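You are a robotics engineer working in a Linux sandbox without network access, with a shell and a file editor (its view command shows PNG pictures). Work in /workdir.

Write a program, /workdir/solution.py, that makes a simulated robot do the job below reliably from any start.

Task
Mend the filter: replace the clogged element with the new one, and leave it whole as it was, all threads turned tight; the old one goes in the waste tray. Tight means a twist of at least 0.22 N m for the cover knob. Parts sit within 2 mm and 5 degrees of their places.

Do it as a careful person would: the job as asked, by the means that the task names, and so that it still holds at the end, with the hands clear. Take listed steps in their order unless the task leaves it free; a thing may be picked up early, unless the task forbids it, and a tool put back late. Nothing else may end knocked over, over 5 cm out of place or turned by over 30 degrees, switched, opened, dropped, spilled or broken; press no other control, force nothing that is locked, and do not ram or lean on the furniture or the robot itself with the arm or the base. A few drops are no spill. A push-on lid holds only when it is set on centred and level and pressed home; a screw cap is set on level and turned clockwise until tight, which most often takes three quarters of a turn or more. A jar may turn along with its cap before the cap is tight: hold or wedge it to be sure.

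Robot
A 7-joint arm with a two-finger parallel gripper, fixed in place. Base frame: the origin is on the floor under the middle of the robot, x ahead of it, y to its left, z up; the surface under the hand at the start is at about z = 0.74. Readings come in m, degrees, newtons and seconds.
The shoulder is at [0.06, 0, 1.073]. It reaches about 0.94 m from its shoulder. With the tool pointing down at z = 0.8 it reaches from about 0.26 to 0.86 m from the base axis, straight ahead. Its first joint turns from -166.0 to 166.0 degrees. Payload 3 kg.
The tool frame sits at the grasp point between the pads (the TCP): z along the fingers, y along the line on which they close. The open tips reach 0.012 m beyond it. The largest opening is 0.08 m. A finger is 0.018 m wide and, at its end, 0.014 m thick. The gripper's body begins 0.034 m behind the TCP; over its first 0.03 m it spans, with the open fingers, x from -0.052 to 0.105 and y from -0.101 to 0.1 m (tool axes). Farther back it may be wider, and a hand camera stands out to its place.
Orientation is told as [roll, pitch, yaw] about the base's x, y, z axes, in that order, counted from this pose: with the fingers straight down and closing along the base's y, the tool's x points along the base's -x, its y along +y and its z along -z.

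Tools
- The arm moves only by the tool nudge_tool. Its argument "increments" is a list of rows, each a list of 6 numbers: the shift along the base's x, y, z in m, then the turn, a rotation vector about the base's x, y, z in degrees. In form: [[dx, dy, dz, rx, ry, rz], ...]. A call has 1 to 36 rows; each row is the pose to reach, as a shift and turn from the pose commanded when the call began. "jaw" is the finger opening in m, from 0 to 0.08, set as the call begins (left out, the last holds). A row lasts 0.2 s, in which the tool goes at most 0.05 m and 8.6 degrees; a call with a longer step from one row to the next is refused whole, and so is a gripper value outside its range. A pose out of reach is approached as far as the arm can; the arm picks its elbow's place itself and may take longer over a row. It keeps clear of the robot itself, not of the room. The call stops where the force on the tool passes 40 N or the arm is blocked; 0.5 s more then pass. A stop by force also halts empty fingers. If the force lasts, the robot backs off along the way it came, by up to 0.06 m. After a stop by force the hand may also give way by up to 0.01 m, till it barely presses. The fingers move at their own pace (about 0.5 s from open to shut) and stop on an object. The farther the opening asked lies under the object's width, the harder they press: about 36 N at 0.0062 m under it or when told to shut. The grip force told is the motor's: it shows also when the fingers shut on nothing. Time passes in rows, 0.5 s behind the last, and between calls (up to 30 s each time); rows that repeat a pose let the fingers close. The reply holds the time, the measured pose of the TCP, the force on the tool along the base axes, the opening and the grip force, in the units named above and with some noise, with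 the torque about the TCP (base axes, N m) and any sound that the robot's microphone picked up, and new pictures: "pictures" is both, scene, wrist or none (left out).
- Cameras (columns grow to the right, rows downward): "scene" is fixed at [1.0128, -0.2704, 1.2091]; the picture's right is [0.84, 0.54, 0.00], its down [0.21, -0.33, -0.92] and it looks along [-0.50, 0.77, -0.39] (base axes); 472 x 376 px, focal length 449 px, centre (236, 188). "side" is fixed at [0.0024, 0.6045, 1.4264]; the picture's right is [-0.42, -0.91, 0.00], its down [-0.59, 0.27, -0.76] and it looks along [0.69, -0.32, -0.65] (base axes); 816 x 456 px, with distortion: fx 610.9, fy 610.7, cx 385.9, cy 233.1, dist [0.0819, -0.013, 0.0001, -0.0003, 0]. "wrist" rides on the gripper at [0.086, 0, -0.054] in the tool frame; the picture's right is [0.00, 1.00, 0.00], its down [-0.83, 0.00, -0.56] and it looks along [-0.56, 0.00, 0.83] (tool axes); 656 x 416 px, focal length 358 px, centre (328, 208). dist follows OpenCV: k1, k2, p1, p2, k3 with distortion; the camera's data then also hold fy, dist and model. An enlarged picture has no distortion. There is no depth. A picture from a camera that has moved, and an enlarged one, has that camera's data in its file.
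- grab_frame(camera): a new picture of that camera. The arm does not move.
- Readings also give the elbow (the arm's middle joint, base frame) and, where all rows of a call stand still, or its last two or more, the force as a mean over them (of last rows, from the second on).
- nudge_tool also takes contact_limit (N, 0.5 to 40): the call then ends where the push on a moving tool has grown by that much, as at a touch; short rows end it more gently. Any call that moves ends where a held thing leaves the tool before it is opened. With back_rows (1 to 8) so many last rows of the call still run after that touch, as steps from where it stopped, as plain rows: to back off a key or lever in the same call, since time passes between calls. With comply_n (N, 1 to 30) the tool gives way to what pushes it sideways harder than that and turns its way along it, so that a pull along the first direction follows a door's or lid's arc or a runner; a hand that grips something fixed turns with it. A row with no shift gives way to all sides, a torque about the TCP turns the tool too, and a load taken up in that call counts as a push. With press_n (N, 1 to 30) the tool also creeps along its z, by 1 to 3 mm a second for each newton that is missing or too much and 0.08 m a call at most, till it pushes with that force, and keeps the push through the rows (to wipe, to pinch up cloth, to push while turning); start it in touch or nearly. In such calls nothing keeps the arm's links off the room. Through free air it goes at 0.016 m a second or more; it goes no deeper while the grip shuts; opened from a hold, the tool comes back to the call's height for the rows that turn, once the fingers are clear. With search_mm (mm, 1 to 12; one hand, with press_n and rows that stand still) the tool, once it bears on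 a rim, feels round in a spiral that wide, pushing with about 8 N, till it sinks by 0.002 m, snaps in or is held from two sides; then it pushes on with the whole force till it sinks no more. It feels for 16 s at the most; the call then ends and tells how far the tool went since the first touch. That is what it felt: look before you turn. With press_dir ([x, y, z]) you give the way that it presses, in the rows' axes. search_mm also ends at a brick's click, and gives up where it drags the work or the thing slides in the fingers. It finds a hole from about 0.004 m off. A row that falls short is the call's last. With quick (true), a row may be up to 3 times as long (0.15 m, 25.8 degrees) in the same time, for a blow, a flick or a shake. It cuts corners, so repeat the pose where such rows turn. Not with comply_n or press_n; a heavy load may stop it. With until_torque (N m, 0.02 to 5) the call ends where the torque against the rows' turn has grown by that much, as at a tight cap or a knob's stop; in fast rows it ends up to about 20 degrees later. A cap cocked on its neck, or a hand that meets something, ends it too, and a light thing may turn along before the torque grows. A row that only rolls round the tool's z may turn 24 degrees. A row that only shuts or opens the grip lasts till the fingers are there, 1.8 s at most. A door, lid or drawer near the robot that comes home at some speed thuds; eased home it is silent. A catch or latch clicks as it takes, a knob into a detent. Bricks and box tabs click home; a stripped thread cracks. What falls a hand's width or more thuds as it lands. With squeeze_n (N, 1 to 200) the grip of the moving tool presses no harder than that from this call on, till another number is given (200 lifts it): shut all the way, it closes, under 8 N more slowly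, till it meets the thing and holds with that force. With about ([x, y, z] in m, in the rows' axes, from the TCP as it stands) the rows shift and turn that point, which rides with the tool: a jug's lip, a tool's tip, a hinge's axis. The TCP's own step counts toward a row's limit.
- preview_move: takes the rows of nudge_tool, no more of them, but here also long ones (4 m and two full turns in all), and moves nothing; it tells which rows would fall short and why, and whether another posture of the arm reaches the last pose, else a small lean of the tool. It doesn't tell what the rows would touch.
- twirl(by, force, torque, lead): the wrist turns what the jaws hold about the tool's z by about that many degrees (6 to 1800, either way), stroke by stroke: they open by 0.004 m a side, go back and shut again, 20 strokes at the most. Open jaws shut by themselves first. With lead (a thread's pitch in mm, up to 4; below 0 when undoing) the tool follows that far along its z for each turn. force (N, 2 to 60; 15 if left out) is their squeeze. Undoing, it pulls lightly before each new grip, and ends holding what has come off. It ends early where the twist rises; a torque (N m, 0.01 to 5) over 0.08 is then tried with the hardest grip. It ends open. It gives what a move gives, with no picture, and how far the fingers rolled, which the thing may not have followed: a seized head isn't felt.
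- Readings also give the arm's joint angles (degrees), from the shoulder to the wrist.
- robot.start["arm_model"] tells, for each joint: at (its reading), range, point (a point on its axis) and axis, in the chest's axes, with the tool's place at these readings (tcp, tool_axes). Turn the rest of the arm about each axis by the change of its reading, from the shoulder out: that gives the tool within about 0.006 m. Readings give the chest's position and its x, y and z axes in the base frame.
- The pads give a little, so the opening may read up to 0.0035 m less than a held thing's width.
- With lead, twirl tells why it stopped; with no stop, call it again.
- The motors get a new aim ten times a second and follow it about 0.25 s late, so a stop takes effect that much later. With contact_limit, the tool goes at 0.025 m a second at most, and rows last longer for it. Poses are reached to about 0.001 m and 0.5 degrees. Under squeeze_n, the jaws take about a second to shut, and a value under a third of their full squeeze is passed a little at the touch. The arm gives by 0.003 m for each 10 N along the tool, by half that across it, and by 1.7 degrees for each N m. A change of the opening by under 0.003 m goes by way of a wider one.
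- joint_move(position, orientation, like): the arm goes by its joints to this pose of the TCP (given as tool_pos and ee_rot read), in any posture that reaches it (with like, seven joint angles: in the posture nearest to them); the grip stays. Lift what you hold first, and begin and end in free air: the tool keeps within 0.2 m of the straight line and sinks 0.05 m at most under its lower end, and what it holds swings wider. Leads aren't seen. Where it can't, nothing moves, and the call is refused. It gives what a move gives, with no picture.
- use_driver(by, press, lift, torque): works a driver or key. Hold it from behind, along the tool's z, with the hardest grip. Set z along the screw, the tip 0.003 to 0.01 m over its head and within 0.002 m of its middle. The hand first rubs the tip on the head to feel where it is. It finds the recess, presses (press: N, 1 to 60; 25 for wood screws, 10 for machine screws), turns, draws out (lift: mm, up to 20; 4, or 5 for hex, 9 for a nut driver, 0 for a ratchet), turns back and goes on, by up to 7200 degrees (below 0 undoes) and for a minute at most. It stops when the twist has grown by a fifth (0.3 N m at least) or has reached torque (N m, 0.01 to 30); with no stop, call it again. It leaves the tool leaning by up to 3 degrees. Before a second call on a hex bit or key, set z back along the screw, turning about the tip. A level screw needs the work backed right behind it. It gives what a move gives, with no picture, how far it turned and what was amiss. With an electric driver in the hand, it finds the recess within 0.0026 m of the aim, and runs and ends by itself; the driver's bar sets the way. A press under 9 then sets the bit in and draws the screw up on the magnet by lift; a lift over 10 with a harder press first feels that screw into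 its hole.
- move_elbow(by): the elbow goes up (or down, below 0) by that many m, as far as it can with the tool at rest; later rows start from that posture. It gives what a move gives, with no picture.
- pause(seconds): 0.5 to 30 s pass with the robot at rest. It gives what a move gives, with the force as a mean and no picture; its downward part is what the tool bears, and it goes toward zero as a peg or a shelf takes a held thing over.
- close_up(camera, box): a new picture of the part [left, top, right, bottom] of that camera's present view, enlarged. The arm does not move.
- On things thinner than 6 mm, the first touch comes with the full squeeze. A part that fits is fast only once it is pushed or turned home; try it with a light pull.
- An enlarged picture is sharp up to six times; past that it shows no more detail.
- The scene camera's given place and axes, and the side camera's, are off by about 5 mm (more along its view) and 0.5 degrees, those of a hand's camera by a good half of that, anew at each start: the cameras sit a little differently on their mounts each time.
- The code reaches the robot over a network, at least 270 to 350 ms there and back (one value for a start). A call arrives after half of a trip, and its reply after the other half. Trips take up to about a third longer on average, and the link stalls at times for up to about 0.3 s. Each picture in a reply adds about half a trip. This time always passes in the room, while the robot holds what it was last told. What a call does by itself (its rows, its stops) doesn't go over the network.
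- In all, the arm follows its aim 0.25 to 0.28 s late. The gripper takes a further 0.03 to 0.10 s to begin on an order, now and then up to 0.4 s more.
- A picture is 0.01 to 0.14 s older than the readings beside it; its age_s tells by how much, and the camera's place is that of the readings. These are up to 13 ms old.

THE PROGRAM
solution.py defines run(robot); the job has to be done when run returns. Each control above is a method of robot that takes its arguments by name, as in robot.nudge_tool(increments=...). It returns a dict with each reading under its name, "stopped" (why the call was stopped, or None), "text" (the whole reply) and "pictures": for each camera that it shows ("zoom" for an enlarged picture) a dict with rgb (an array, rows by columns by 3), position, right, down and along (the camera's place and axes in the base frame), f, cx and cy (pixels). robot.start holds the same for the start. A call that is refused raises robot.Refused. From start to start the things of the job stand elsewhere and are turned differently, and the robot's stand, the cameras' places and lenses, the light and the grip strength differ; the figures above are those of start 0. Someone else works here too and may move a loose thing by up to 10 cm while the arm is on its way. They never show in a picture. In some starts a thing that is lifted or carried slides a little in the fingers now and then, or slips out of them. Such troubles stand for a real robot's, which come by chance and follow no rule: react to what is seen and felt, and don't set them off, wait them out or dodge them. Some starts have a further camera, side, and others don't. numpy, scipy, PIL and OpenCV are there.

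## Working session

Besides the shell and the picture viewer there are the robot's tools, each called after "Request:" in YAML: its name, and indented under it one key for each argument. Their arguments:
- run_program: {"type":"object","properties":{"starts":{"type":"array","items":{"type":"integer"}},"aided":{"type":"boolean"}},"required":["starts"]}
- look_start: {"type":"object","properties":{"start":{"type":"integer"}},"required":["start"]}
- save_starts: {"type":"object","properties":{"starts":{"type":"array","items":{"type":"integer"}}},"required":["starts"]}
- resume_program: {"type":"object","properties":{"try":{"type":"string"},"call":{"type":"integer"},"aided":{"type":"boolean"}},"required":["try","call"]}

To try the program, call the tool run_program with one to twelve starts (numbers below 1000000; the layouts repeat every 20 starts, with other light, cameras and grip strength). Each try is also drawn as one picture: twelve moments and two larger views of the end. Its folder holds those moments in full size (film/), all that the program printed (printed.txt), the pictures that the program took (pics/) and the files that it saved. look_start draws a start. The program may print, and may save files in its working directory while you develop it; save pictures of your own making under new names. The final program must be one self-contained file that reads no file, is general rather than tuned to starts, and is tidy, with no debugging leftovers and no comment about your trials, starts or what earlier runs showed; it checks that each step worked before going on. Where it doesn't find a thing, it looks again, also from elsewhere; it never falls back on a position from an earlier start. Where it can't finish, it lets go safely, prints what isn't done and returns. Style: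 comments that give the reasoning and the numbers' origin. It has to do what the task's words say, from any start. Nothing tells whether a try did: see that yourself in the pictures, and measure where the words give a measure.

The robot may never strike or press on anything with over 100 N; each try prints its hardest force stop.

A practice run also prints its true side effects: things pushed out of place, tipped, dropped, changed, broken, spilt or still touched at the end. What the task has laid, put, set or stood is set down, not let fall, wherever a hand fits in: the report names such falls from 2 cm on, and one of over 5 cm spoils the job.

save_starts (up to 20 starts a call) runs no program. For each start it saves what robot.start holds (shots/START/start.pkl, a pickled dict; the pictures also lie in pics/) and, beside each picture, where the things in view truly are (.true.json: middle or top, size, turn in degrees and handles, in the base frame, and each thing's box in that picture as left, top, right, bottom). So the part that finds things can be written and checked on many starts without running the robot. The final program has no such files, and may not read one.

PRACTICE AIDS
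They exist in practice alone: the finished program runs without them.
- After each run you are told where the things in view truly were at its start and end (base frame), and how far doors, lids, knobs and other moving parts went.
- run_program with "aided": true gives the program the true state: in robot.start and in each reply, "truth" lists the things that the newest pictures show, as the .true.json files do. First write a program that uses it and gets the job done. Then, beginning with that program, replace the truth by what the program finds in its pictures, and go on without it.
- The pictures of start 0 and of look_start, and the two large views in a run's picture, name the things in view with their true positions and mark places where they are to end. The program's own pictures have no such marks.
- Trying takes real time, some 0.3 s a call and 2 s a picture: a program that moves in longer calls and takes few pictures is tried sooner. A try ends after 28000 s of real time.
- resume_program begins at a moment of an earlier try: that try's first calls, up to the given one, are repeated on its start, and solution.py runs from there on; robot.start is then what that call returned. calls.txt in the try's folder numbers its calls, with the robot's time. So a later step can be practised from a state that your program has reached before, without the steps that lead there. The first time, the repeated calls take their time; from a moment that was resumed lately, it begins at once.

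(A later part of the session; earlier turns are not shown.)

```bash
cd /workdir; cat src/c_vision.py
```

```text
# ------------------------------------------------------------------- seeing

# A part in plain view rates about 0.8, the same part taken the wrong way round
# up to 0.65, and clutter about 0.4.
SURE, FAIR, GOOD = 0.7, 0.58, 0.5


class View:
    """One picture.  mount is the camera's error of place and turn, in its own
    axes; hidden are clouds of points (the fingers) that block the view, and
    the well round the stud hides what is in it."""

    def __init__(self, picture, mount=np.zeros(6), hidden=(), stud=np.zeros(3)):
        self.picture, self.rgb = picture, picture["rgb"].astype(np.float32)
        self.f = picture["f"]
        self.centre = np.array([picture["cx"], picture["cy"]]) - 0.5
        self.hidden, self.stud = hidden, stud
        self.remount(mount)

    def remount(self, mount):
        given = unit(np.array([self.picture[k] for k in ("right", "down", "along")], float))
        self.eye = self.picture["position"] + mount[:3] @ given
        self.axes = Rotation.from_rotvec(-mount[3:]).as_matrix() @ given
        return self

    def own(self, points):
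        return (points - self.eye) @ self.axes.T

    def project(self, points):
        q = self.own(points)
        return q[..., :2] / np.maximum(q[..., 2:], 0.01) * self.f + self.centre

    def on_plane(self, pixels, z):
        """Where the pixels' lines of sight meet the level z."""
        xy = (np.asarray(pixels, float) - self.centre) / self.f
        rays = xy @ self.axes[:2] + self.axes[2]
        return self.eye + rays * (z - self.eye[2]) / np.minimum(rays[..., 2:], -1e-3)

    def pixel_size(self, point):
        return max(self.own(point)[2], 0.01) / self.f

    def sample(self, image, pixels, order=0):
        return map_coordinates(image, [pixels[..., 1], pixels[..., 0]], order=order)

    def cover_up(self, mask, points, value):
        hull = cv2.convexHull(np.round(self.project(points)).astype(np.int32))
        cv2.fillConvexPoly(mask, hull, value)

    @cached_property
    def clear(self):
        """1 where the picture shows the room and not the fingers."""
        mask = np.ones(self.rgb.shape[:2], np.float32)
        for points in self.hidden:
            self.cover_up(mask, points, 0)
        return cv2.erode(mask, np.ones((5, 5)), borderValue=0)

    @cached_property
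    def colours(self):
        """Masks by colour.  Most of any picture is grey bench or wall, so the
        median takes out the colour cast and the brightness."""
        smooth = cv2.GaussianBlur(self.rgb, (0, 0), 0.8) + 2
        plain = smooth[np.ptp(smooth, axis=2) < 0.3 * smooth.max(2)]
        r, g, b = np.moveaxis(smooth / np.median(plain, axis=0), 2, 0)
        top, low = np.maximum(np.maximum(r, g), b), np.minimum(np.minimum(r, g), b)
        warm = g > 1.6 * b
        masks = {"red": (r > 1.9 * g) & ~warm & (r > 0.3),
                 "orange": (r > 1.55 * g) & warm & (r > 0.6),
                 "yellow": (r > 0.95 * g) & (r < 1.45 * g) & (g > 1.9 * b) & (g > 0.15),
                 "green": (g > 1.25 * r) & (g > 1.05 * b) & (g > 0.2),
                 "paper": (low > 1.25) & (top < 1.35 * low),
                 "metal": (top < 1.45 * low) & (low > 0.35)}
        masks["dark"] = (top < 0.6) & ~masks["green"] & ~masks["yellow"] & ~masks["red"]
        masks["pleated"] = masks["dark"] | masks["yellow"]
        return {name: mask.astype(np.float32) * self.clear for name, mask in masks.items()}

    @cached_property
    def gradients(self):
        """Structure tensor of the log picture, so that shade does not weaken
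        an edge: its sum, and the two parts that turn with twice the angle."""
        image = cv2.GaussianBlur(np.log(self.rgb + 20), (0, 0), 0.8)
        gx, gy = cv2.Sobel(image, -1, 1, 0) / 8, cv2.Sobel(image, -1, 0, 1) / 8
        xx, yy, xy = (gx * gx).mean(2), (gy * gy).mean(2), (gx * gy).mean(2)
        return xx + yy, xx - yy, 2 * xy

    @cached_property
    def faint(self):
        """The weakest slope that counts as an edge: well over the grain."""
        return max(0.010, 2.5 * float(np.sqrt(np.median(self.gradients[0]))))

    @cached_property
    def edge_map(self):
        """0..1 per pixel on thinned edges, and their normals' doubled angle."""
        total, c, s = self.gradients
        slope, doubled = np.sqrt(total), np.arctan2(s, c)
        v, u = np.indices(total.shape, dtype=np.float32)
        du, dv = np.cos(doubled / 2), np.sin(doubled / 2)
        ridge = self.clear > 0
        for side in (1, -1):
            ridge &= slope >= cv2.remap(slope, u + side * du, v + side * dv, cv2.INTER_LINEAR)
        return ridge * np.clip(slope / self.faint - 0.5, 0, 1), doubled

    def near_edges(self, slack):
        """For 12 directions: is such an edge within slack pixels?"""
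        strength, doubled = self.edge_map
        disc = cv2.getStructuringElement(cv2.MORPH_ELLIPSE, (2 * slack + 1,) * 2)
        along = [strength * (np.cos(doubled - k * np.pi / 6) > 0.8) for k in range(12)]
        return np.stack([cv2.GaussianBlur(cv2.dilate(a.astype(np.float32), disc), (0, 0), slack / 2)
                         for a in along])

    def edge_offsets(self, pixels, normals, reach):
        """From each pixel along its normal to the likeliest edge of that
        direction: the offset in pixels, and a weight (0 with no edge)."""
        steps = np.arange(-reach - 1, reach + 1.01, 0.5)
        line = pixels[:, None] + normals[:, None] * steps[:, None]
        total, c, s = (self.sample(g, line, 1) for g in self.gradients)
        nx, ny = normals[:, :1], normals[:, 1:]
        across = (total + c * (nx * nx - ny * ny) + 2 * s * nx * ny) / 2
        slope = np.sqrt(np.maximum(across, 0))
        before, here, after = slope[:, :-2], slope[:, 1:-1], slope[:, 2:]
        peak = (here >= before) & (here > after) & (across > 0.8 * total)[:, 1:-1]
        offset = steps[1:-1] + 0.25 * (before - after) / np.minimum(before - 2 * here + after, -1e-9)
        weight = peak * np.clip(here / self.faint - 0.5, 0, 1) * (abs(offset) <= reach)
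        weight = weight * self.sample(self.clear, line[:, 1:-1])
        best = (weight * here ** 0.25 * np.exp(-(offset / reach) ** 2)).argmax(1)
        rows = np.arange(len(best))
        return np.where(weight[rows, best] > 0, offset[rows, best], 0), weight[rows, best]


def facing_eye(mid, axis, eye):
    """The part's axes with x towards the eye, and the eye's x and z in them."""
    above = np.sum((eye - mid) * axis, -1)
    level = eye - mid - above[..., None] * axis + 1e-7
    x = unit(level)
    return np.stack([x, np.cross(axis, x), axis + 0 * x], -2), np.linalg.norm(level, axis=-1), above


def outline(part, pose, view):
    """Edge points in the part's own axes, their pixels and their normals."""
    axes, out, above = facing_eye(*pose, view.eye)
    local, tangents = part.edges(out, above, 1.5 * MM)
    x, y, z = (pose.mid + local @ axes - view.stud).T
    shown = (np.hypot(x, y) > 0.025) | (z > WELL_RIM)
    local, tangents = local[shown], tangents[shown]
    points = pose.mid + local @ axes
    pixels = view.project(points)
    way = unit(view.project(points + MM * tangents @ axes) - pixels)
    return local, pixels, np.c_[-way[:, 1], way[:, 0]]


def quality(part, pose, view):
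    """0..1: how well a pose explains a picture.  Half of its outline has to
    be in view, to lie on edges, and to enclose the part's colour."""
    _, pixels, normals = outline(part, pose, view)
    shown = view.sample(view.clear, pixels) > 0
    if shown.sum() < 20:
        return 0.0
    reach = max(1.3, 0.5 * MM / view.pixel_size(pose.mid))
    edges = view.edge_offsets(pixels[shown], normals[shown], reach)[1].mean()
    score = min(1, shown.mean() / 0.5) * edges
    if np.linalg.norm(pose.mid - view.eye) < 0.13:
        return score    # at the fingers edges are enough, and colours are mirrored
    inside = np.zeros_like(view.clear)
    cv2.fillConvexPoly(inside, cv2.convexHull(pixels.astype(np.int32)), 1)
    inside = inside * view.clear > 0
    # Both elements have black ends; only the new one shows yellow pleats.
    yellow = view.colours["yellow"][inside].mean()
    if part is NEW and yellow < 0.04 or part is OLD and yellow > 0.08:
        return 0.0
    return score * min(1, view.colours[part.colour][inside].mean() / 0.65)


def refine(part, pose, views, slack, may_tilt=True):
    """Slide the model onto the pictures' edges, from up to slack away."""
    def moved(x):       # x counts in 5 mm and 0.1 rad, the changes to expect
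        turn = 0.1 * may_tilt * x[3:]
        return Pose(pose.mid + 5 * MM * x[:3], unit(pose.axis + np.cross(turn, pose.axis)))

    def misfit(x, matches):
        trial, errors = moved(x), [x]
        for view, local, targets, normals, weight in matches:
            pixels = view.project(trial.mid + local @ facing_eye(*trial, view.eye)[0])
            errors.append(np.sum((pixels - targets) * normals, 1) * weight)
        return np.concatenate(errors)

    x = np.zeros(6)
    for narrowing in (1, 0.7, 0.5, 0.35, 0.25, 0.2):
        matches = []
        for view in views:
            reach = max(1.5, slack * narrowing / view.pixel_size(pose.mid))
            local, pixels, normals = outline(part, moved(x), view)
            offset, weight = view.edge_offsets(pixels, normals, reach)
            matches.append((view, local, pixels + normals * offset[:, None], normals, weight * 3 / reach))
        x = least_squares(misfit, x, args=(matches,), loss="cauchy", max_nfev=6).x
    return moved(x)


def rank(part, mids, axes, view, slack, keep):
    """The best few of many poses, none of them close to a better one."""
    size = view.pixel_size(mids.mean(0))
    near = view.near_edges(max(1, round(slack / size)))
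    frames, out, above = facing_eye(mids, axes, view.eye)
    # Poses seen under the same angle (in steps of 10 degrees) share an outline.
    angle = np.round(np.degrees(np.arctan2(above, out)) / 10)
    scores = np.zeros(len(mids))
    for a in np.unique(angle):
        group = np.flatnonzero(angle == a)
        local, tangents = part.edges(np.median(out[group]), np.median(above[group]), 5 * MM)
        for some in np.array_split(group, len(group) // 2000 + 1):
            points = mids[some, None] + local @ frames[some]
            pixels = view.project(points)
            way = view.project(points + MM * tangents @ frames[some]) - pixels
            k = np.round(np.arctan2(way[..., 0], -way[..., 1]) * 12 / np.pi).astype(int) % 12
            u, v = (np.clip(np.round(pixels[..., i]).astype(int), 0, near.shape[2 - i] - 1) for i in (0, 1))
            shown = view.clear[v, u]
            scores[some] = (near[k, v, u] * shown).sum(1) / np.maximum(shown.sum(1), 0.5 * len(local))
    best = []
    while len(best) < keep and scores.max() > 0:
        i = scores.argmax()
        best.append(Pose(mids[i], axes[i]))
        scores[(np.linalg.norm(mids - mids[i], axis=1) < 3 * slack) & (axes @ axes[i] > 0.9)] = 0
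    return best


def near(part, pose, view, spread, may_tilt=True, least=GOOD):
    """The part's pose within spread of where it is expected, or None."""
    sight, right = unit(pose.mid - view.eye), view.axes[0]
    steps = np.linspace(-spread, spread, 15)
    mids = pose.mid + grid(steps, steps, steps[3::4]) @ [right, np.cross(sight, right), sight]
    leans = np.radians([-12, 0, 12] if may_tilt else [0])
    axes = Rotation.from_rotvec(np.outer(leans, right)).apply(pose.axis)
    starts = rank(part, np.tile(mids, (len(axes), 1)), axes.repeat(len(mids), 0), view, spread / 10, 4)
    fits = [refine(part, start, [view], spread / 6, may_tilt) for start in [pose] + starts]
    scores = [quality(part, fit, view) for fit in fits]
    return fits[np.argmax(scores)] if max(scores) > least else None


def directions(tilts):
    """Axes at these tilts from straight up, 15 degrees apart all round."""
    return np.vstack([circle(math.sin(t), math.cos(t), max(1, round(24 * math.sin(t))))
                      for t in np.radians(tilts)])


def scattered(part, view, floor, tilts):
    """Every pose resting on a level that the colours and edges leave open."""
    size = view.pixel_size(view.on_plane(view.centre, floor))
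    k = max(3, int(part.radius / size))
    likely = cv2.blur(view.colours[part.colour], (k, k)) > 0.5
    # A round outline of radius k, in a window 3 k wide, covers 0.7 / k of it.
    likely &= cv2.blur(view.edge_map[0].astype(np.float32), (3 * k, 3 * k)) > 0.6 / k
    if part is NEW:
        likely &= cv2.blur(view.colours["yellow"], (2 * k, 2 * k)) > 0.03
    step = max(2, round(4 * MM / size))
    pixels = np.argwhere(likely[::step, ::step])[:, ::-1] * step
    axes = directions(tilts)
    mids = np.vstack([view.on_plane(pixels, floor + part.extent(axis)) for axis in axes])
    return mids, axes.repeat(len(pixels), 0)


def filter_spots(view):
    """Places where a red knob stands over a green plate, the likeliest first.
    The leaflet shows such a thing too, but with paper all round it."""
    def share(colour, radius, z):
        pixels = view.project(spots[:, None] + circle(radius, z, 16))
        return view.sample(view.colours[colour], pixels).mean(1)

    head = KNOB.seat + KNOB.waist
    spots = view.on_plane(np.argwhere(view.colours["red"])[::3, ::-1], BENCH + head) - UP * head
    scores = (share("red", 0.014, head) * share("green", 0.042, 0.008)
              * (1 - 0.7 * share("paper", 0.1, 0)) * (np.hypot(*spots.T[:2]) < 0.95))
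    found = []
    while len(found) < 2 and scores.max(initial=0) > 0.12:
        near_best = np.linalg.norm(spots - spots[scores.argmax()], axis=1) < 0.06
        found.append(spots[near_best & (scores > 0.9 * scores.max())].mean(0))
        scores[near_best] = 0
    return found


def calibrate(sightings, stud):
    """The hand camera's mount and the stud's foot, such that knob and cover
    stand on that stud.  A sighting holds a part's middle in the view's axes."""
    def misfit(x):
        errors = [x[:3] / (3 * MM), x[3:6] / math.radians(0.3)]     # as the task gives them
        for part, seen, view in sightings:
            q = view.remount(x[:6]).own(part.standing(x[6:], x[8] + part.seat).mid)
            # A fit is good to 0.4 pixels across the view and to 1 % along it.
            errors += [(q[:2] / q[2] - seen[:2] / seen[2]) * view.f / 0.4, [(q[2] / seen[2] - 1) / 0.01]]
        return np.concatenate(errors)

    x = least_squares(misfit, np.r_[np.zeros(6), stud], x_scale=MM, loss="soft_l1").x
    return x[:6], x[6:]


def rectangle(points):
    """Middle, yaw of the long side and half sizes of the box round points."""
    middle, sides, yaw = cv2.minAreaRect(points[:, :2].astype(np.float32))
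    return np.array(middle), yaw + 90 * (sides[0] < sides[1]), np.sort(sides)[::-1] / 2


def plate_facing(view, stud):
    """The heading across the plate's pipes that leads away from the robot."""
    points = view.on_plane(np.argwhere(view.colours["green"])[:, ::-1], stud[2] + 0.008)
    yaw = rectangle(points[np.linalg.norm(points - stud, axis=1) < 0.09])[1] + 90
    return wrap(yaw if heading(yaw) @ stud > 0 else yaw + 180)


def tray_outline(view, bench):
    """The rectangle round the largest orange patch, or None."""
    mask = cv2.morphologyEx(view.colours["orange"].astype(np.uint8), cv2.MORPH_CLOSE, np.ones((7, 7)))
    patches = cv2.findContours(mask, cv2.RETR_EXTERNAL, cv2.CHAIN_APPROX_SIMPLE)[0]
    if not patches:
        return None
    box = rectangle(view.on_plane(max(patches, key=cv2.contourArea)[:, 0], bench + 0.7 * TRAY_RIM))
    return box if box[2][0] > 0.025 else None      # the brass nuts are smaller


def leaflet_foot(view, stud, facing):
    """The ends of the edge on which the leaflet stands, right one first, or
    None.  The view looks along facing, so that edge is the paper's topmost."""
    # A sharp step in brightness tells the paper from a well lit patch of bench.
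    grey = view.rgb.mean(2)
    steps = (grey[4:] > 1.3 * grey[:-4]) & (view.colours["paper"][4:] * view.colours["metal"][:-4] > 0)
    points = view.on_plane(np.argwhere(steps)[:, ::-1] + [0, 2], stud[2])
    points = points[np.linalg.norm(points - stud, axis=1) < 0.5]
    lines = []
    for yaw in facing + np.arange(-40, 41, 1.0):
        ahead = (points - stud) @ heading(yaw)
        counts = [(abs(ahead - d) < 3 * MM).sum() for d in np.arange(0.06, 0.4, 3 * MM)]
        lines.append((max(counts), yaw, 0.06 + 3 * MM * np.argmax(counts)))
    _, yaw, distance = max(lines)
    ahead, left, _ = level_axes(yaw) @ (points - stud).T
    left = left[abs(ahead - distance) < 4 * MM]
    if len(left) < 200:      # some 3 pixels a column, so about 7 cm of edge
        return None
    return [stud + [distance, end, 0] @ level_axes(yaw) for end in np.percentile(left, [1, 99])]
```

```bash
cd /workdir; cat src/d_hand.py
```

```text
# ----------------------------------------------------------------- the hand

PALM = 0.034            # the gripper's body begins this far behind the TCP
LOWEST = 0.017          # TCP over the bench that keeps leaning fingertips clear
LEANS = (-33, 55)       # beyond these pitches the body meets the bench first
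SQUEEZE = 30            # the most that every gripper gives
TOUCH = 4               # well over the noise of the force reading


def orientation(yaw, pitch):
    """From fingers down: pitch lifts the camera, which then looks along yaw."""
    return Rotation.from_euler("yz", np.stack([pitch, yaw], -1), degrees=True)


def tool_axes(turn):
    return turn.apply(np.diag([-1.0, 1.0, -1.0]))


def finger_boxes(opening):
    """(lowest, highest) corners in tool axes: the tips, then their shanks."""
    return [np.sort([[-x, side * (opening / 2 + inner), back], [x, side * (opening / 2 + outer), front]], 0)
            for x, inner, outer, back, front in ((0.009, 0, 0.015, -0.012, 0.012),
                                                 (0.011, 0.003, 0.027, -PALM, -0.008))
            for side in (1, -1)]


def clearance(place, turn, opening, points):
    """The hand's distance from the nearest of the points, negative inside."""
    palm = [[-0.035, -0.101, -0.25], [0.035, 0.101, -PALM]]
    camera = [[-0.052, -0.06, -0.25], [0.105, 0.06, -0.04]]
    boxes = np.array(finger_boxes(opening) + [palm, camera])
    local = ((points - place) @ tool_axes(turn).T)[:, None]
    gaps = np.maximum(boxes[:, 0] - local, local - boxes[:, 1])
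    return (np.linalg.norm(np.maximum(gaps, 0), axis=2) + np.minimum(gaps.max(2), 0)).min(initial=1)


class Hand:
    """Moves to absolute poses.  The robot takes steps from the pose that it
    was last told, which it doesn't report, so that aim is tracked here."""

    def __init__(self, robot):
        self.robot, self.reading = robot, robot.start
        self.mount = np.zeros(6)
        self.holding = False
        self.aim, self.aim_turn = self.place, self.turn
        _, self.pitch, self.yaw = self.reading["ee_rot"]

    @property
    def place(self):
        return np.array(self.reading["tool_pos"])

    @property
    def turn(self):
        return Rotation.from_euler("xyz", self.reading["ee_rot"], degrees=True)

    def call(self, control, **arguments):
        """Returns why the call was stopped, or an empty text."""
        self.reading = getattr(self.robot, control)(**arguments)
        stopped = self.reading["stopped"] or ""
        # The joints stick by about 1 mm, so making up the whole error would
        # hunt; half of it a call settles.  A large error means a stop.
        error = self.place - self.aim
        self.aim = self.aim + error * (1 if stopped or np.linalg.norm(error) > 5 * MM else 0.5)
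        if (self.turn * self.aim_turn.inv()).magnitude() > math.radians(0.7):
            self.aim_turn = self.turn
        if (self.turn * orientation(self.yaw, self.pitch).inv()).magnitude() > math.radians(3):
            _, self.pitch, self.yaw = self.reading["ee_rot"]
        # Shut to under 12 mm, the fingers hold nothing, or only the stud.
        if self.holding and (self.reading["width"] < 0.012 or "left the tool" in stopped):
            raise Dropped
        return stopped

    def swing(self, place, yaw):
        """The shortest turn to yaw that keeps the last joint off its stops."""
        low, high = self.robot.start["arm_model"]["range"][6]
        roll = self.reading["joint angles"][6] + wrap(bearing(place) - bearing(self.aim))
        short = wrap(yaw - self.yaw)
        ways = [short] if abs(short) < 10 else [short, short - math.copysign(360, short)]
        return min(ways, key=lambda way: max(low + 25 - (roll - way), roll - way - high + 25, 0))

    def route(self, place, yaw, pitch, level):
        """Legs (x, y, z, yaw, pitch) up to a level and along it to over a place.
        A leaning hand that swings round winds the wrist up, so it swings upright."""
        swing = self.swing(place, yaw)
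        start, end = at_height(self.aim, max(level, self.aim[2])), at_height(place, max(level, place[2]))
        upright = [[*start, self.yaw, 0], [*end, self.yaw + swing, 0]] if abs(swing) > 30 else []
        return [[*start, self.yaw, self.pitch], *upright, [*end, self.yaw + swing, pitch]]

    def steps(self, legs, pace, twist):
        """Poses along the legs, no more than pace and twist apart."""
        corners = np.array([[*self.aim, self.yaw, self.pitch], *legs])
        lengths = [max(np.linalg.norm(leg[:3]) / pace, np.linalg.norm(leg[3:]) / twist, 1)
                   for leg in np.diff(corners, axis=0)]
        return np.vstack([np.linspace(a, b, math.ceil(n) + 1)[1:] for a, b, n in zip(corners, corners[1:], lengths)])

    def increments(self, steps):
        turns = (orientation(*steps.T[3:]) * self.aim_turn.inv()).as_rotvec(degrees=True)
        for before, turn in zip(turns, turns[1:]):      # past a half turn, keep the sense
            turn[:] = min(turn, turn - 360 * unit(turn), key=lambda t: np.linalg.norm(t - before))
        return np.c_[steps[:, :3] - self.aim, turns].tolist()

    def follow(self, legs, pace=0.03, touch=None):
        """Go along the legs, pace a row; False if stopped or out of reach."""
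        steps = self.steps(legs, pace, 6.5)
        # 26 rows keep a call's turn under a half turn.
        for some in np.array_split(steps, math.ceil(len(steps) / 26)):
            rows, (*place, self.yaw, self.pitch) = self.increments(some), some[-1]
            self.aim, self.aim_turn = np.array(place), orientation(self.yaw, self.pitch)
            stopped = self.call("nudge_tool", increments=rows, **({"contact_limit": touch} if touch else {}))
            if stopped or "out of reach" in self.reading["text"]:
                return False
        return True

    def move(self, place, pace, touch=None):
        return self.follow([[*place, self.yaw, self.pitch]], pace, touch)

    def rise(self, z, touch=None):
        return self.aim[2] > z - 2 * MM or self.move(at_height(self.aim, z), 0.015, touch)

    def reaches(self, place, yaw, pitch):
        """Whether the arm gets there from above, with a tenth more lean to spare."""
        legs = self.route(place, yaw, pitch, place[2] + 0.06)
        legs += [[*place, legs[-1][3], lean] for lean in (pitch, 1.1 * pitch)]
        text = self.robot.preview_move(increments=self.increments(self.steps(legs, 0.2, 30)))["text"]
        return "fall short" not in text

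    def straighten(self):
        """Long rolls swing the elbow out, which costs the wrist range."""
        if abs(self.reading["joint angles"][2]) > 15:
            self.call("move_elbow", by=0.3)

    def stay(self, rows=3, **arguments):
        return self.call("nudge_tool", increments=[[0.0] * 6] * rows, **arguments)

    def open(self, opening=0.08):
        self.holding = False
        if abs(self.reading["width"] - opening) > 2 * MM:
            self.stay(jaw=opening)

    def shut(self, width):
        """Grip; False if what is between the fingers isn't that wide."""
        self.stay(5, jaw=0, squeeze_n=SQUEEZE)
        # The pads give, so the opening may read up to 3.5 mm under the width.
        self.holding = abs(self.reading["width"] - width) < 4 * MM
        return self.holding

    def twirl(self, **arguments):
        self.holding = False
        stopped = self.call("twirl", **arguments)
        self.aim, self.aim_turn, self.yaw = self.place, self.turn, self.reading["ee_rot"][2]
        return stopped

    def look(self, stud, past_fingers=True):
        picture = self.robot.grab_frame(camera="wrist")["pictures"]["wrist"]
        fingers = [self.place + grid(*box.T) @ tool_axes(self.turn)
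                   for box in finger_boxes(self.reading["width"]) if past_fingers]
        return View(picture, self.mount, fingers, stud)

    def camera_offset(self, distance, yaw, pitch):
        """From a point to the TCP, for the point to show at that distance a
        little over the picture's middle, clear of the fingers and their load."""
        camera, sight = np.array([0.086, 0, -0.054]), np.array([-0.47, 0, 0.88])
        return -(camera + distance * sight) @ tool_axes(orientation(yaw, pitch))
```

```bash
cd /workdir; sed -n 1,330p src/e_job.py
```

```text
# ------------------------------------------------------------------ the job

TRIES = 16             # righting a dropped part takes up to three of them
TIGHT = 0.35            # N m: 0.22 is asked for, and the reading is good to 0.05


def opening_for(part):
    return min(0.08, 2 * part.radius + 0.02)


def rest_pitch(part, angle):
    """The hand's pitch for setting down a part that sits in the fingers at
    this angle, and a cost that grows with the handling still to come."""
    rests = {0: 0, 180: 0 if part.reversible else 80, 90: 40, -90: 40}
    if part is OLD:
        rests = dict.fromkeys(rests, 0)     # it may lie in the tray
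    options = []
    for rest, cost in rests.items():
        wanted = wrap(rest - angle)
        pitch = float(np.clip(wanted, *LEANS))
        # The knob topples soonest, at 27 degrees; this allows half of that.
        options.append((cost + 3 * abs(wanted - pitch) + 0.02 * abs(pitch), pitch))
    return min(options)


class Job:
    def __init__(self, robot):
        self.robot, self.hand = robot, Hand(robot)
        self.stud = np.array([0, 0, BENCH])     # its axis, at the bench's level
        self.facing = 0.0
        self.leaflet = self.tray = None
        self.poses = {}         # where each part was last seen
        self.seats = {}         # where each sat in the filter, seen from the grip
        self.grip = None        # the held part, and its pose in the tool's axes
        self.missed = []        # place, yaw and pitch of grips that failed

    @property
    def bench(self):
        return self.stud[2]

    # -- keeping clear

    def on_stud(self, pose):
        return apart(pose.mid, self.stud) < 0.012

    def seated(self, part, pose):
        """A part that isn't home stands 7 mm or more too high, on a rim or on
        the thread's start; it can't be too low."""
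        proud = pose.mid[2] - part.height / 2 - part.seat - self.bench
        return self.on_stud(pose) and min(tilt(pose.axis), 180 - tilt(pose.axis)) < 5 and proud < 3 * MM

    def leaflet_points(self):
        if not self.leaflet:
            return np.zeros((0, 3))
        right, left = self.leaflet
        slope = heading(bearing(left - right) - 90) * LEAFLET_DEPTH + UP * LEAFLET_HEIGHT
        # Its ends may have been out of view, so it is taken half as wide again.
        shares = grid(np.linspace(-0.25, 1.25, 60), np.linspace(0, 1, 40))
        return right + shares @ [left - right, slope]

    def under_leaflet(self, points):
        if not self.leaflet:
            return np.zeros(len(points), bool)
        right, left = self.leaflet
        along, towards, _ = level_axes(bearing(left - right)) @ (points - right).T
        return (towards < 0) & (along > 0) & (along < apart(left, right))

    def obstacles(self, part):
        """Points on everything known, but for this part."""
        clouds = [self.stud + BASE @ level_axes(self.facing), self.leaflet_points()]
        if part not in self.poses or not self.on_stud(self.poses[part]):
            clouds.append(self.stud + STUD)
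        if self.tray:
            middle, yaw = self.tray
            (a, b), z = TRAY_HALF, [TRAY_RIM]
            rim = np.vstack([grid(span(a), [-b, b], z), grid([-a, a], span(b), z)])
            clouds.append(middle + rim @ level_axes(yaw))
        return np.vstack(clouds + [other.surface(pose) for other, pose in self.poses.items() if other is not part])

    def travel(self, place, yaw, pitch=0):
        """Up, across and over a place.  A load goes no higher than clears
        everything by 2 cm, twice what it slides.  The empty hand, which may be
        after a lost part, keeps its tips 3 cm over the whole filter."""
        hand = self.hand
        part = self.grip and self.grip[0]
        points = self.obstacles(part)

        def has_room(step):
            at, turn = step[:3], orientation(*step[3:])
            room = [clearance(at, turn, hand.reading["width"], points)]
            if part:
                pose = self.carried(at, turn)
                room += [part.distance(pose, points), part.bottom(pose) - self.bench]
            return min(room) > 0.02

        for level in self.bench + np.arange(0.04 if part else KNOB.seat + KNOB.height + 0.042, 0.26, 0.005):
            legs = hand.route(place, yaw, pitch, level)
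            rise = len(hand.steps(legs[:1], 0.015, 10))
            if all(map(has_room, hand.steps(legs, 0.015, 10)[rise - 1:])):
                break
        hand.rise(level)
        return hand.follow(legs[1:])

    # -- looking

    def look_at(self, point, distance, yaw=None, pitch=0):
        yaw = self.facing if yaw is None else yaw
        place = point + self.hand.camera_offset(distance, yaw, pitch)
        radius = math.hypot(*place[:2])
        place[:2] *= np.clip(radius, 0.33, 0.79) / radius       # well inside the reach
        while clearance(place, orientation(yaw, pitch), 0.08, self.leaflet_points()) < 0.025:
            place += 0.01 * (UP - heading(self.facing))
        self.travel(place, yaw, pitch)
        self.hand.straighten()
        return self.hand.look(self.stud)

    def search_views(self, centre):
        """A wide view of a place, then views round it, then from aside."""
        for ahead, left, swing in ((0, 0, 0), (0, 0.22, 0), (0, -0.22, 0), (-0.18, 0, 0),
                                   (0, 0, 70), (0, 0, -70), (-0.1, 0.35, 0), (-0.1, -0.35, 0)):
            spot = at_height(centre, self.bench) + [ahead, left, 0] @ level_axes(self.facing)
            yield self.look_at(spot, 0.32, self.facing + swing)

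    def find_filter(self):
        def rough_places():
            for camera in ("wrist", "scene"):
                yield from filter_spots(View(self.robot.start["pictures"][camera]))
            for self.facing in (0, 40, -40, 80, -80):
                yield from filter_spots(self.look_at(at_height(0.6 * heading(self.facing), BENCH), 0.45))

        for rough in rough_places():
            self.facing = bearing(rough)
            # From this height the hand passes over the leaflet, not yet found.
            survey = self.look_at(rough + 0.04 * UP, 0.38)
            if any(self.measure_filter(survey, spot) for spot in filter_spots(survey)[:1]):
                return
        raise Stuck("the filter wasn't found")

    def measure_filter(self, survey, stud):
        """Look at it from all sides; that calibrates the hand camera too."""
        def sight(view, spread):     # the knob hides a third of the cover
            poses = {part: near(part, part.standing(stud, stud[2] + part.seat), view, spread, False, least)
                     for part, least in ((KNOB, GOOD), (COVER, 0.8 * GOOD))}
            return [(part, view.own(pose.mid), view) for part, pose in poses.items() if pose]

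        sightings = sight(survey, 0.015)
        if not sightings:
            return False
        self.facing = plate_facing(survey, stud)
        self.leaflet = leaflet_foot(survey, stud, self.facing)
        for swing, pitch in ((0, 0), (70, 0), (-70, 0), (0, -35)):
            view = self.look_at(stud + 0.08 * UP, 0.17, self.facing + swing, pitch)
            sightings += sight(view, 0.012)
            mount, stud = calibrate(sightings, stud)
            self.hand.mount = mount
        if len(sightings) < 6:
            self.hand.mount = np.zeros(6)
            return False
        self.stud = stud
        for part in (KNOB, COVER, OLD):
            self.poses[part] = part.standing(stud, self.bench + part.seat)
        return True

    def find_tray(self):
        start = self.tray[0] if self.tray else self.stud
        for view in self.search_views(start):
            for _ in range(3):      # aim at what shows of it, till all of it does
                box = tray_outline(view, self.bench)
                if box is None:
                    break
                middle = at_height(box[0], self.bench)
                if np.all(abs(box[2] - TRAY_HALF - 0.005) < 0.015):
                    self.tray = middle, box[1]
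                    return
                view = self.look_at(middle, 0.3)
        raise Stuck("the waste tray wasn't found")

    def guesses(self, part, view, floor, tilts):
        """Poses that explain one view, the best first."""
        mids, axes = scattered(part, view, floor, tilts)
        free = ~self.under_leaflet(mids) & (np.linalg.norm(mids - self.stud, axis=1) < 0.7)
        starts = rank(part, mids[free], axes[free], view, 3 * MM, 8) if free.any() else []
        # It may also hang on the stud, at any height and askew.
        mids = self.stud + grid([0], [0], np.arange(part.seat, 0.1, 3 * MM) + part.height / 2)
        axes = directions([0, 12, 25, 180])
        starts += rank(part, np.tile(mids, (len(axes), 1)), axes.repeat(len(mids), 0), view, 3 * MM, 2)
        fits = [refine(part, start, [view], 4 * MM) for start in starts]
        rated = sorted(((quality(part, fit, view), fit) for fit in fits), key=lambda r: -r[0])
        return [fit for score, fit in rated if score > GOOD]

    def confirm(self, part, guesses, view):
        """One view leaves the distance open, and which end is which; a second
        one from aside settles both."""
        rivals = [guess for guess in guesses if apart(guess.mid, guesses[0].mid) < 0.04][:3]
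        if not part.reversible:
            rivals.append(Pose(rivals[0].mid, -rivals[0].axis))
        yaw = self.hand.yaw
        for swing in (50, -50):
            views = [view, self.look_at(rivals[0].mid, 0.18, yaw + swing)]
            poses = [near(part, guess, views[1], 0.02) for guess in rivals]
            poses = [refine(part, pose, views, 3 * MM) for pose in poses if pose]
            scores = [np.mean([quality(part, pose, v) for v in views]) for pose in poses]
            if max(scores, default=0) > FAIR:
                return poses[np.argmax(scores)]
        return None

    def search(self, part, centre):
        for view in self.search_views(centre):
            # Standing or lying on the bench first, then leaning on something.
            for floor, tilts in ((0, (0, 90, 180)), (0.012, range(15, 180, 15))):
                tilts = [t for t in tilts if t <= 90 or not part.reversible]
                guesses = self.guesses(part, view, self.bench + floor, tilts)
                pose = guesses and self.confirm(part, guesses, view)
                if pose:
                    return pose
        raise Stuck(f"the {part.name} wasn't found")

    def locate(self, part):
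        """Look where the part was last, and search if it isn't there."""
        last = self.poses.get(part)
        least = FAIR if part.reversible else SURE
        pose = last and near(part, last, self.look_at(last.mid, 0.18), 0.01, least=least)
        pose = pose or self.search(part, last.mid if last else self.stud)
        if part.reversible and pose.axis[2] < 0:
            pose = Pose(pose.mid, -pose.axis)
        self.poses[part] = pose
        return pose

    # -- picking up and putting down

    def carried(self, place, turn):
        """The held part's pose with the hand there, by the last look at it."""
        mid, axis = self.grip[1]
        return Pose(place + mid @ tool_axes(turn), axis @ tool_axes(turn))

    def load(self):
        return self.grip[0], self.carried(self.hand.place, self.hand.turn)

    def note_grip(self, part, pose):
        axes = tool_axes(self.hand.turn)
        self.grip = part, Pose(axes @ (pose.mid - self.hand.place), axes @ pose.axis)

    def check_grip(self):
        """Look at the held part, which may have slid; None if it isn't made out."""
        part, expected = self.load()
        view = self.hand.look(self.stud, past_fingers=False)
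        pose = near(part, expected, view, 0.008) or near(part, expected, view, 0.018)
        if pose:
            self.note_grip(part, pose)
        return pose

    def grip_angle(self):
        """The held part's lean when the fingers point straight down."""
        axis = self.grip[1].axis
        angle = math.degrees(math.atan2(-axis[0], -axis[2]))
        return angle if abs(angle) > 2 else 0       # the fit is good to 1 degree

    def release(self):
        part, self.poses[part] = self.load()
        self.grip = None
        self.hand.open(opening_for(part))

    def grip_place(self, part, pose, yaw, pitch):
        in_line = abs(lean(pose.axis, yaw) - pitch) < 10
        height = part.grip_at if in_line else part.waist
        if part is OLD and not self.on_stud(pose):
            height = min(height, part.height - 0.01)
        place = pose.mid + pose.axis * (height - part.height / 2)
        back = -tool_axes(orientation(yaw, pitch))[2]
        behind = (pose.mid - place) @ back + part.extent(pose.axis, back)
        place = place + back * max(0, behind - PALM + 0.005)
        floor = STUD_TOP - PALM + 0.003 if self.on_stud(pose) else LOWEST
        return at_height(place, max(place[2], self.bench + floor))

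    def plan_grip(self, part, pose):
        """(yaw, pitch, opening) that has room and leaves the least to do."""
        off_level = min(tilt(pose.axis), 180 - tilt(pose.axis))
        if self.on_stud(pose) and off_level < 6:
            return self.facing, 0, opening_for(part)
        # The pads have to meet the round side, so the axis lies between them.
        yaws = self.facing + np.arange(0, 360, 15) if off_level < 6 else bearing(pose.axis) + np.array([0, 180])
        points = self.obstacles(part)
        points = points[np.linalg.norm(points - pose.mid, axis=1) < 0.25]
        plans = []
        for yaw in yaws:
            angle = lean(pose.axis, yaw) if off_level > 6 else 180 * round(tilt(pose.axis) / 180)
            for pitch in {0, -15, 20, 40, *LEANS, np.clip(angle, *LEANS)}:
                place = self.grip_place(part, pose, yaw, pitch)
                cost = rest_pitch(part, angle - pitch)[0] + 0.03 * abs(wrap(yaw - self.facing)) + 0.1 * abs(pitch)
                cost += 10 * (part is not OLD and abs(angle - pitch) > 5)       # needs a second grip
                cost += 20 * sum(apart(place, p) < 0.02 and abs(wrap(yaw - y)) < 20 and abs(pitch - n) < 10
                                 for p, y, n in self.missed)
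                for extra, opening in ((0, opening_for(part)), (3, 2 * part.radius + 0.008)):
                    room = clearance(place, orientation(yaw, pitch), opening, points)
                    plans.append((cost + extra + max(0, 8 - room / MM) ** 2, yaw, pitch, opening))
        for _, yaw, pitch, opening in sorted(plans)[:60]:
            if self.hand.reaches(self.grip_place(part, pose, yaw, pitch), yaw, pitch):
                return yaw, pitch, opening
        raise Stuck(f"the {part.name} is out of reach")

    def grasp(self, part, pose):
        """Shut the fingers on a part, if it is still there when they come."""
        hand = self.hand
        yaw, pitch, opening = self.plan_grip(part, pose)
        hand.open(opening)
        place = self.grip_place(part, pose, yaw, pitch)
        self.missed.append((place, yaw, pitch))     # till it has worked
        self.travel(place, yaw, pitch)
        if not all(hand.move(place + above * UP, pace=0.005, touch=TOUCH) for above in (0.03, 0.012, 0)):
            if hand.place[2] > place[2] + 4 * MM:
                return False
        pose = near(part, pose, hand.look(self.stud, past_fingers=False), 0.008)
        if not pose:
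            return False
        place = self.grip_place(part, pose, yaw, pitch)
        if np.linalg.norm(place - hand.place) > 1.5 * MM:
            hand.move(place, pace=0.002, touch=TOUCH)
        if not hand.shut(2 * part.radius):
            hand.open(opening)
            return False
        self.missed.pop()
        self.note_grip(part, pose)
        self.poses[part] = self.check_grip() or pose
        return True

    def unscrew(self):
        """A call makes about 2.5 turns, and the thread has about 6."""
        self.grip = None
        for _ in range(7):
            if "come off" in self.hand.twirl(by=-1800, force=SQUEEZE, lead=-THREAD_LEAD):
```

```bash
cd /workdir; sed -n 331,700p src/e_job.py; cat dev/debug.py; cat dev/mk.sh dev/sub.py
```

```text
                if not self.hand.shut(2 * KNOB.radius):
                    return False
                self.note_grip(KNOB, Pose(self.hand.place - UP * (KNOB.grip_at - KNOB.height / 2), UP))
                return True
        raise Stuck("the knob doesn't come off")

    def pick_up(self, part, pose):
        hand = self.hand
        if not self.grasp(part, pose):
            return False
        self.seats.setdefault(part, self.poses[part].mid)
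        if part is KNOB and self.on_stud(pose) and not self.unscrew():
            return False
        del self.poses[part]
        lift = self.bench + STUD_TOP - part.bottom(self.load()[1]) if self.on_stud(pose) else 0
        # The heaviest part weighs about 1 N; at 12 N something holds it.
        if not hand.rise(hand.place[2] + lift + 0.015, touch=12):
            self.release()
            return False
        self.check_grip()
        return True

    def well_held(self):
        """In line with the fingers, and at least 5 mm of it between them."""
        part, (mid, _) = self.grip
        height = part.height / 2 + mid[2]
        return abs(self.grip_angle()) < 8 and part.grip_at - 6 * MM < height < part.grip_at + 0.011

    def take(self, part, pose):
        """Pick a part up so that it can be fitted.  Otherwise it is stood in
        the open, nearer to upright, for the next try."""
        if not self.pick_up(part, pose):
            return False
        if self.well_held():
            return True
        self.park()
        return False

    def set_down(self, spot, yaw, pitch):
        """Lower the held part onto a level place; False if it met something else."""
        hand = self.hand
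        self.travel(spot - self.carried(0, orientation(yaw, pitch)).mid, yaw, pitch)
        for above, pace in ((0.015, 0.005), (-0.005, 0.002), (-0.005, 0.002)):
            self.check_grip()
            part, pose = self.load()
            gap = part.bottom(pose) - spot[2]
            if not hand.move(hand.aim - UP * (gap - above), pace=pace, touch=TOUCH):
                # The fingertips may land first, with the part just over the
                # ground; if it isn't between them any more, it has slid down.
                pose = self.check_grip()
                if not pose or part.bottom(pose) - spot[2] < 6 * MM:
                    self.release()
                    return True
                return False
        return False

    def park(self):
        """Put the held part on free bench near the filter.  If it can't be
        stood upright yet, leave room for the leaning grip that comes next."""
        part = self.grip[0]
        pitch = rest_pitch(part, self.grip_angle())[1]
        angle = wrap(self.grip_angle() + pitch)
        upright = abs(angle) < 45 or part is OLD or part.reversible and abs(angle) > 135
        points = self.obstacles(part)

        def grips(spot, yaw):
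            """The hand's poses at that spot; the next grip leans to the part's top."""
            place = spot + part.waist * UP
            return [(place, yaw, pitch)] + ([] if upright else [(place, yaw + 180 * (angle < 0), LEANS[1])])

        plans = []
        # The bench goes on for some 0.3 m before the filter.
        for ahead, left in grid(np.arange(-0.2, 0, 0.03), np.arange(-0.32, 0.33, 0.04)):
            spot = self.stud + [ahead, left, 0] @ level_axes(self.facing)
            close = points[np.linalg.norm(points - spot, axis=1) < 0.25]
            gap = np.hypot(*(close - spot).T[:2]).min(initial=1) - part.radius
            if gap < 0.02 or self.in_tray(spot, 0):
                continue
            for yaw in self.facing + np.arange(-135, 181, 45):
                room = min(clearance(p, orientation(y, n), 0.08, close) for p, y, n in grips(spot, yaw))
                cost = (100 * apart(spot, self.stud) + 0.02 * abs(yaw - self.facing)
                        + max(0, 25 - room / MM) + max(0, 50 - gap / MM))
                plans.append((cost, spot, yaw))
        tried = []
        for _, spot, yaw in sorted(plans, key=lambda plan: plan[0])[:100]:
            if all(apart(spot, t) > 0.06 for t in tried) and all(self.hand.reaches(*g) for g in grips(spot, yaw)):
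                if self.set_down(spot, yaw, pitch):
                    return
                tried.append(spot)
        raise Stuck(f"there is no room to put the {part.name} down")

    def in_tray(self, point, margin):
        middle, yaw = self.tray
        return bool(np.all(abs(level_axes(yaw) @ (point - middle))[:2] < TRAY_HALF - margin))

    # -- the steps; each is one try, and tells whether it worked

    def prepare(self):
        self.hand.open()
        self.find_filter()
        self.locate(NEW)
        self.find_tray()
        return True

    def put_aside(self, part):
        if not self.pick_up(part, self.locate(part)):
            return False
        self.park()
        pose = self.locate(part)
        return not self.on_stud(pose) and tilt(pose.axis) < 10

    def discard(self):
        self.find_tray()
        if not self.pick_up(OLD, self.locate(OLD)):
            return False
        self.seats[NEW] = self.seats[OLD]
        for _ in range(3):
            middle, _ = self.tray
            # Its near half, if the middle is at the end of the reach.
            inward = np.clip(math.hypot(*middle[:2]) - 0.8, 0, 0.025)
            spot = middle - inward * heading(bearing(middle)) + UP * TRAY_FLOOR
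            yaw, pitch = bearing(middle), rest_pitch(OLD, self.grip_angle())[1]
            # Leaning out gains reach; the element rights itself from up to 39 degrees.
            leans = (p for p in pitch - np.arange(0, 21, 5) if self.hand.reaches(spot + UP * OLD.height, yaw, p))
            pitch = next(leans, None)
            if pitch is not None and self.set_down(spot, yaw, pitch):
                return self.in_waste()
            self.find_tray()
        self.park()
        return False

    def in_waste(self):
        self.find_tray()
        return self.in_tray(self.locate(OLD).mid, 0.01)

    def lower_onto_stud(self, part):
        """Bring the held part down in line with where it, or its like, sat."""
        hand = self.hand

        def place_for(foot):
            mid = at_height(self.seats[part], self.seats[part][2] + foot - part.seat)
            return mid - self.carried(0, orientation(self.facing, pitch)).mid

        def home():
            return hand.place[2] < max(place_for(rest)[2], lowest) + 2 * MM

        pitch = -self.grip_angle()
        rest = THREAD_START if part is KNOB else part.seat
        lowest = self.bench + STUD_TOP - PALM + 2 * MM      # the palm stays off the stud
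        self.travel(place_for(STUD_TOP), self.facing, pitch)
        # Short steps down, since each one takes out half of the arm's error.
        for above in (0.015, 0.01, 0.006, 0.003):
            if above in (0.015, 0.006):
                self.check_grip()
            if not hand.move(place_for(part.entry + above), pace=0.004, touch=TOUCH):
                return False
        # Caught on a chamfer, it goes on if the hand pushes and gives way to
        # the side; caught on the rim, the hand has to feel for the hole.
        for aid in (None, dict(press_n=8, comply_n=2), dict(press_n=10, search_mm=4)):
            if aid and not home():
                hand.stay(**aid)
            if not home():
                hand.move(at_height(hand.aim, max(place_for(rest - 3 * MM)[2], lowest)), pace=0.002, touch=TOUCH)
        self.check_grip()
        return home()

    def fit(self, part):
        pose = self.locate(part)
        if self.fitted(part, pose):
            return True
        if not self.take(part, pose):
            return False
        for _ in range(3):
            if self.lower_onto_stud(part):
                self.release()
                return self.fitted(part, self.locate(part))
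        self.park()
        return False

    def fitted(self, part, pose):
        if part is KNOB:
            return self.on_stud(pose) and tilt(pose.axis) < 8 and part.bottom(pose) < self.bench + STUD_TOP - 3 * MM
        return self.seated(part, pose)

    def tighten(self):
        """Run the knob down.  A twist that comes with the knob still high is a
        crossed thread or a part askew, so the knob then comes off again."""
        if not self.fit(KNOB) or not self.grasp(KNOB, self.poses[KNOB]):
            return False
        self.hand.stay(press_n=4)
        self.grip = None
        twisted = any("torque asked for" in self.hand.twirl(by=1800, force=20, lead=THREAD_LEAD, torque=TIGHT)
                      for _ in range(5))
        self.hand.open()
        if self.seated(KNOB, self.locate(KNOB)):
            return twisted
        if self.put_aside(KNOB):
            self.persist(self.fit, COVER)
        return False

    def check_waste(self):
        return self.in_waste() or self.discard()

    def persist(self, step, *arguments):
        for _ in range(TRIES):
            try:
                if step(*arguments):
                    return
            except Dropped:
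                part, pose = self.load()
                print(f"The {part.name} slipped out of the fingers; looking for it.")
                self.release()
                self.poses[part] = self.search(part, pose.mid)
        raise Stuck(f"it didn't work in {TRIES} tries")

    def withdraw(self):
        """Put down what is held, and take the hand clear."""
        try:
            if self.grip:
                self.park()
        except (Dropped, Stuck):
            self.hand.move(at_height(self.hand.aim, self.bench + LOWEST), pace=0.003, touch=TOUCH)
        self.hand.open()
        self.hand.rise(self.bench + 0.25)


def run(robot):
    job = Job(robot)
    steps = [("find the filter, the new element and the tray", job.prepare),
             ("undo the knob", job.put_aside, KNOB),
             ("take the cover off", job.put_aside, COVER),
             ("put the clogged element in the tray", job.discard),
             ("fit the new element", job.fit, NEW),
             ("fit the cover", job.fit, COVER),
             ("screw the knob on tight", job.tighten),
             ("see that the clogged element is still in the tray", job.check_waste)]
    try:
        while steps:
            job.persist(*steps[0][1:])
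            print(f"Done: {steps.pop(0)[0]}.")
    except (Stuck, robot.Refused) as trouble:
        print(f"Stopped, as {trouble}. Not done: {'; '.join(step[0] for step in steps)}.")
    job.withdraw()


# ======================= development logging only
import pickle as _pk, sys as _sys, time as _time
_log=open('log.txt','w'); _st=dict(n=0,truth={},job=None)
_names={KNOB:'cover knob',COVER:'filter cover',NEW:'new element',OLD:'clogged element'}
def _L(*a): print(*a,file=_log,flush=True)
def _r(v,k=1000,d=1): return np.round(np.array(v,float)*k,d).tolist()
def _P(p): return None if p is None else '%s tilt %.1f@%d'%(_r(p.mid),tilt(p.axis),bearing(p.axis))
class _Robot:
    def __init__(s,r): s.r=r; s.start=r.start; s.Refused=r.Refused; s.n=0
    def __getattr__(s,name):
        def f(**k):
            r=getattr(s.r,name)(**k); s.n+=1
            for t in r.get('truth',[]): _st['truth'][t['name']]=t
            _st['clock']=r.get('clock',0) or 0
            if _st['clock']>_CAP: raise RuntimeError('cap')
            if name not in('grab_frame','preview_move'):
                kk={a:b for a,b in k.items() if a!='increments'}
                ex=[l for l in r['text'].split('\n') if l.startswith(('out of','fingers rolled','sound','heard','felt','search','press'))or 'hear' in l or 'sound' in l]
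                _L('   #%d'%s.n,name[:5],len(k.get('increments',[])),kk or '',r['clock'],_r(r['tool_pos']),r['ee_rot'],'F',r['wrist_force'],'w',r['width'],(r['stopped'] or '')[:60],ex or '',[round(a) for a in r['joint angles']] if abs(r['ee_rot'][1])>5 or name!='nudge_tool' else '')
            elif name=='preview_move' and 'short' in r['text']: _L('   #%d preview short'%s.n,r['text'][:260].replace('\n',' '))
            return r
        return f
def _wrapf(name):
    g=globals()[name]
    def f(part,pose,view,spread,*a,**k):
        r=g(part,pose,view,spread,*a,**k); t=_st['truth'].get(_names[part])
        _st['n']+=1
        q=quality(part,r,view) if r else 0
        if _SAVE or q<0.65: _pk.dump(dict(part=part.name,pose=tuple(pose),pic=view.picture,mount=_st['job'].hand.mount,hidden=view.hidden,stud=view.stud,spread=spread,res=r and tuple(r),truth=t),open('n_%03d.pkl'%_st['n'],'wb'))
        _L('  near',_st['n'],part.name,_P(r),'q %.2f'%q,'moved',r and _r(r.mid-pose.mid),('err %s tilt %s'%(_r(r.mid-t['centre']),t['tilt']) if r and t else ''))
        return r
    globals()[name]=f
_SAVE=False; _CAP=1500; _t0=_time.time()
_wrapf('near')
def _wrapm(name,show=lambda j,r:r):
    g=getattr(Job,name)
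    def f(self,*a,**k):
        _st['job']=self
        _L('>',name,*[x.name if isinstance(x,Part) else _P(x) if isinstance(x,Pose) else _r(x) if isinstance(x,np.ndarray) else round(x,1) if isinstance(x,float) else '' for x in a],'#%d'%self.robot.n,'wall %d'%(_time.time()-_t0))
        r=g(self,*a,**k); _L('<',name,show(self,r)); return r
    setattr(Job,name,f)
for _n in 'put_aside discard fit tighten grasp unscrew set_down lower_onto_stud plan_grip check_waste take'.split(): _wrapm(_n)
for _n in 'search confirm'.split(): _wrapm(_n,lambda j,r:_P(r))
_wrapm('guesses',lambda j,r:[_P(p) for p in r[:3]])
_wrapm('find_tray',lambda j,r:j.tray)
_wrapm('measure_filter',lambda j,r:(r,_r(j.stud),_r(j.hand.mount[:3]),_r(j.hand.mount[3:],57.3,2),round(j.facing,1),j.leaflet and _r(j.leaflet,d=0)))
_run=run
def run(robot):
    _run(_Robot(robot))
#!/bin/bash
# mk.sh [extra files]: build solution.py
cd /workdir; cat src/*.py "$@" > solution.py; python3 -m py_compile solution.py && wc -l solution.py
def sub(f,a,b):
    f={'a':'a_head','b':'b_parts','c':'c_vision','d':'d_hand','e':'e_job'}.get(f,f); f=f'/workdir/src/{f}.py' if '/' not in f else f
    s=open(f).read(); assert s.count(a)>=1,(f,a); open(f,'w').write(s.replace(a,b))
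def between(f,a,b,new):
    f={'a':'a_head','b':'b_parts','c':'c_vision','d':'d_hand','e':'e_job'}.get(f,f); f=f'/workdir/src/{f}.py' if '/' not in f else f
    s=open(f).read(); i=s.index(a); j=s.index(b,i+1) if b else len(s); open(f,'w').write(s[:i]+new+s[j:])
```

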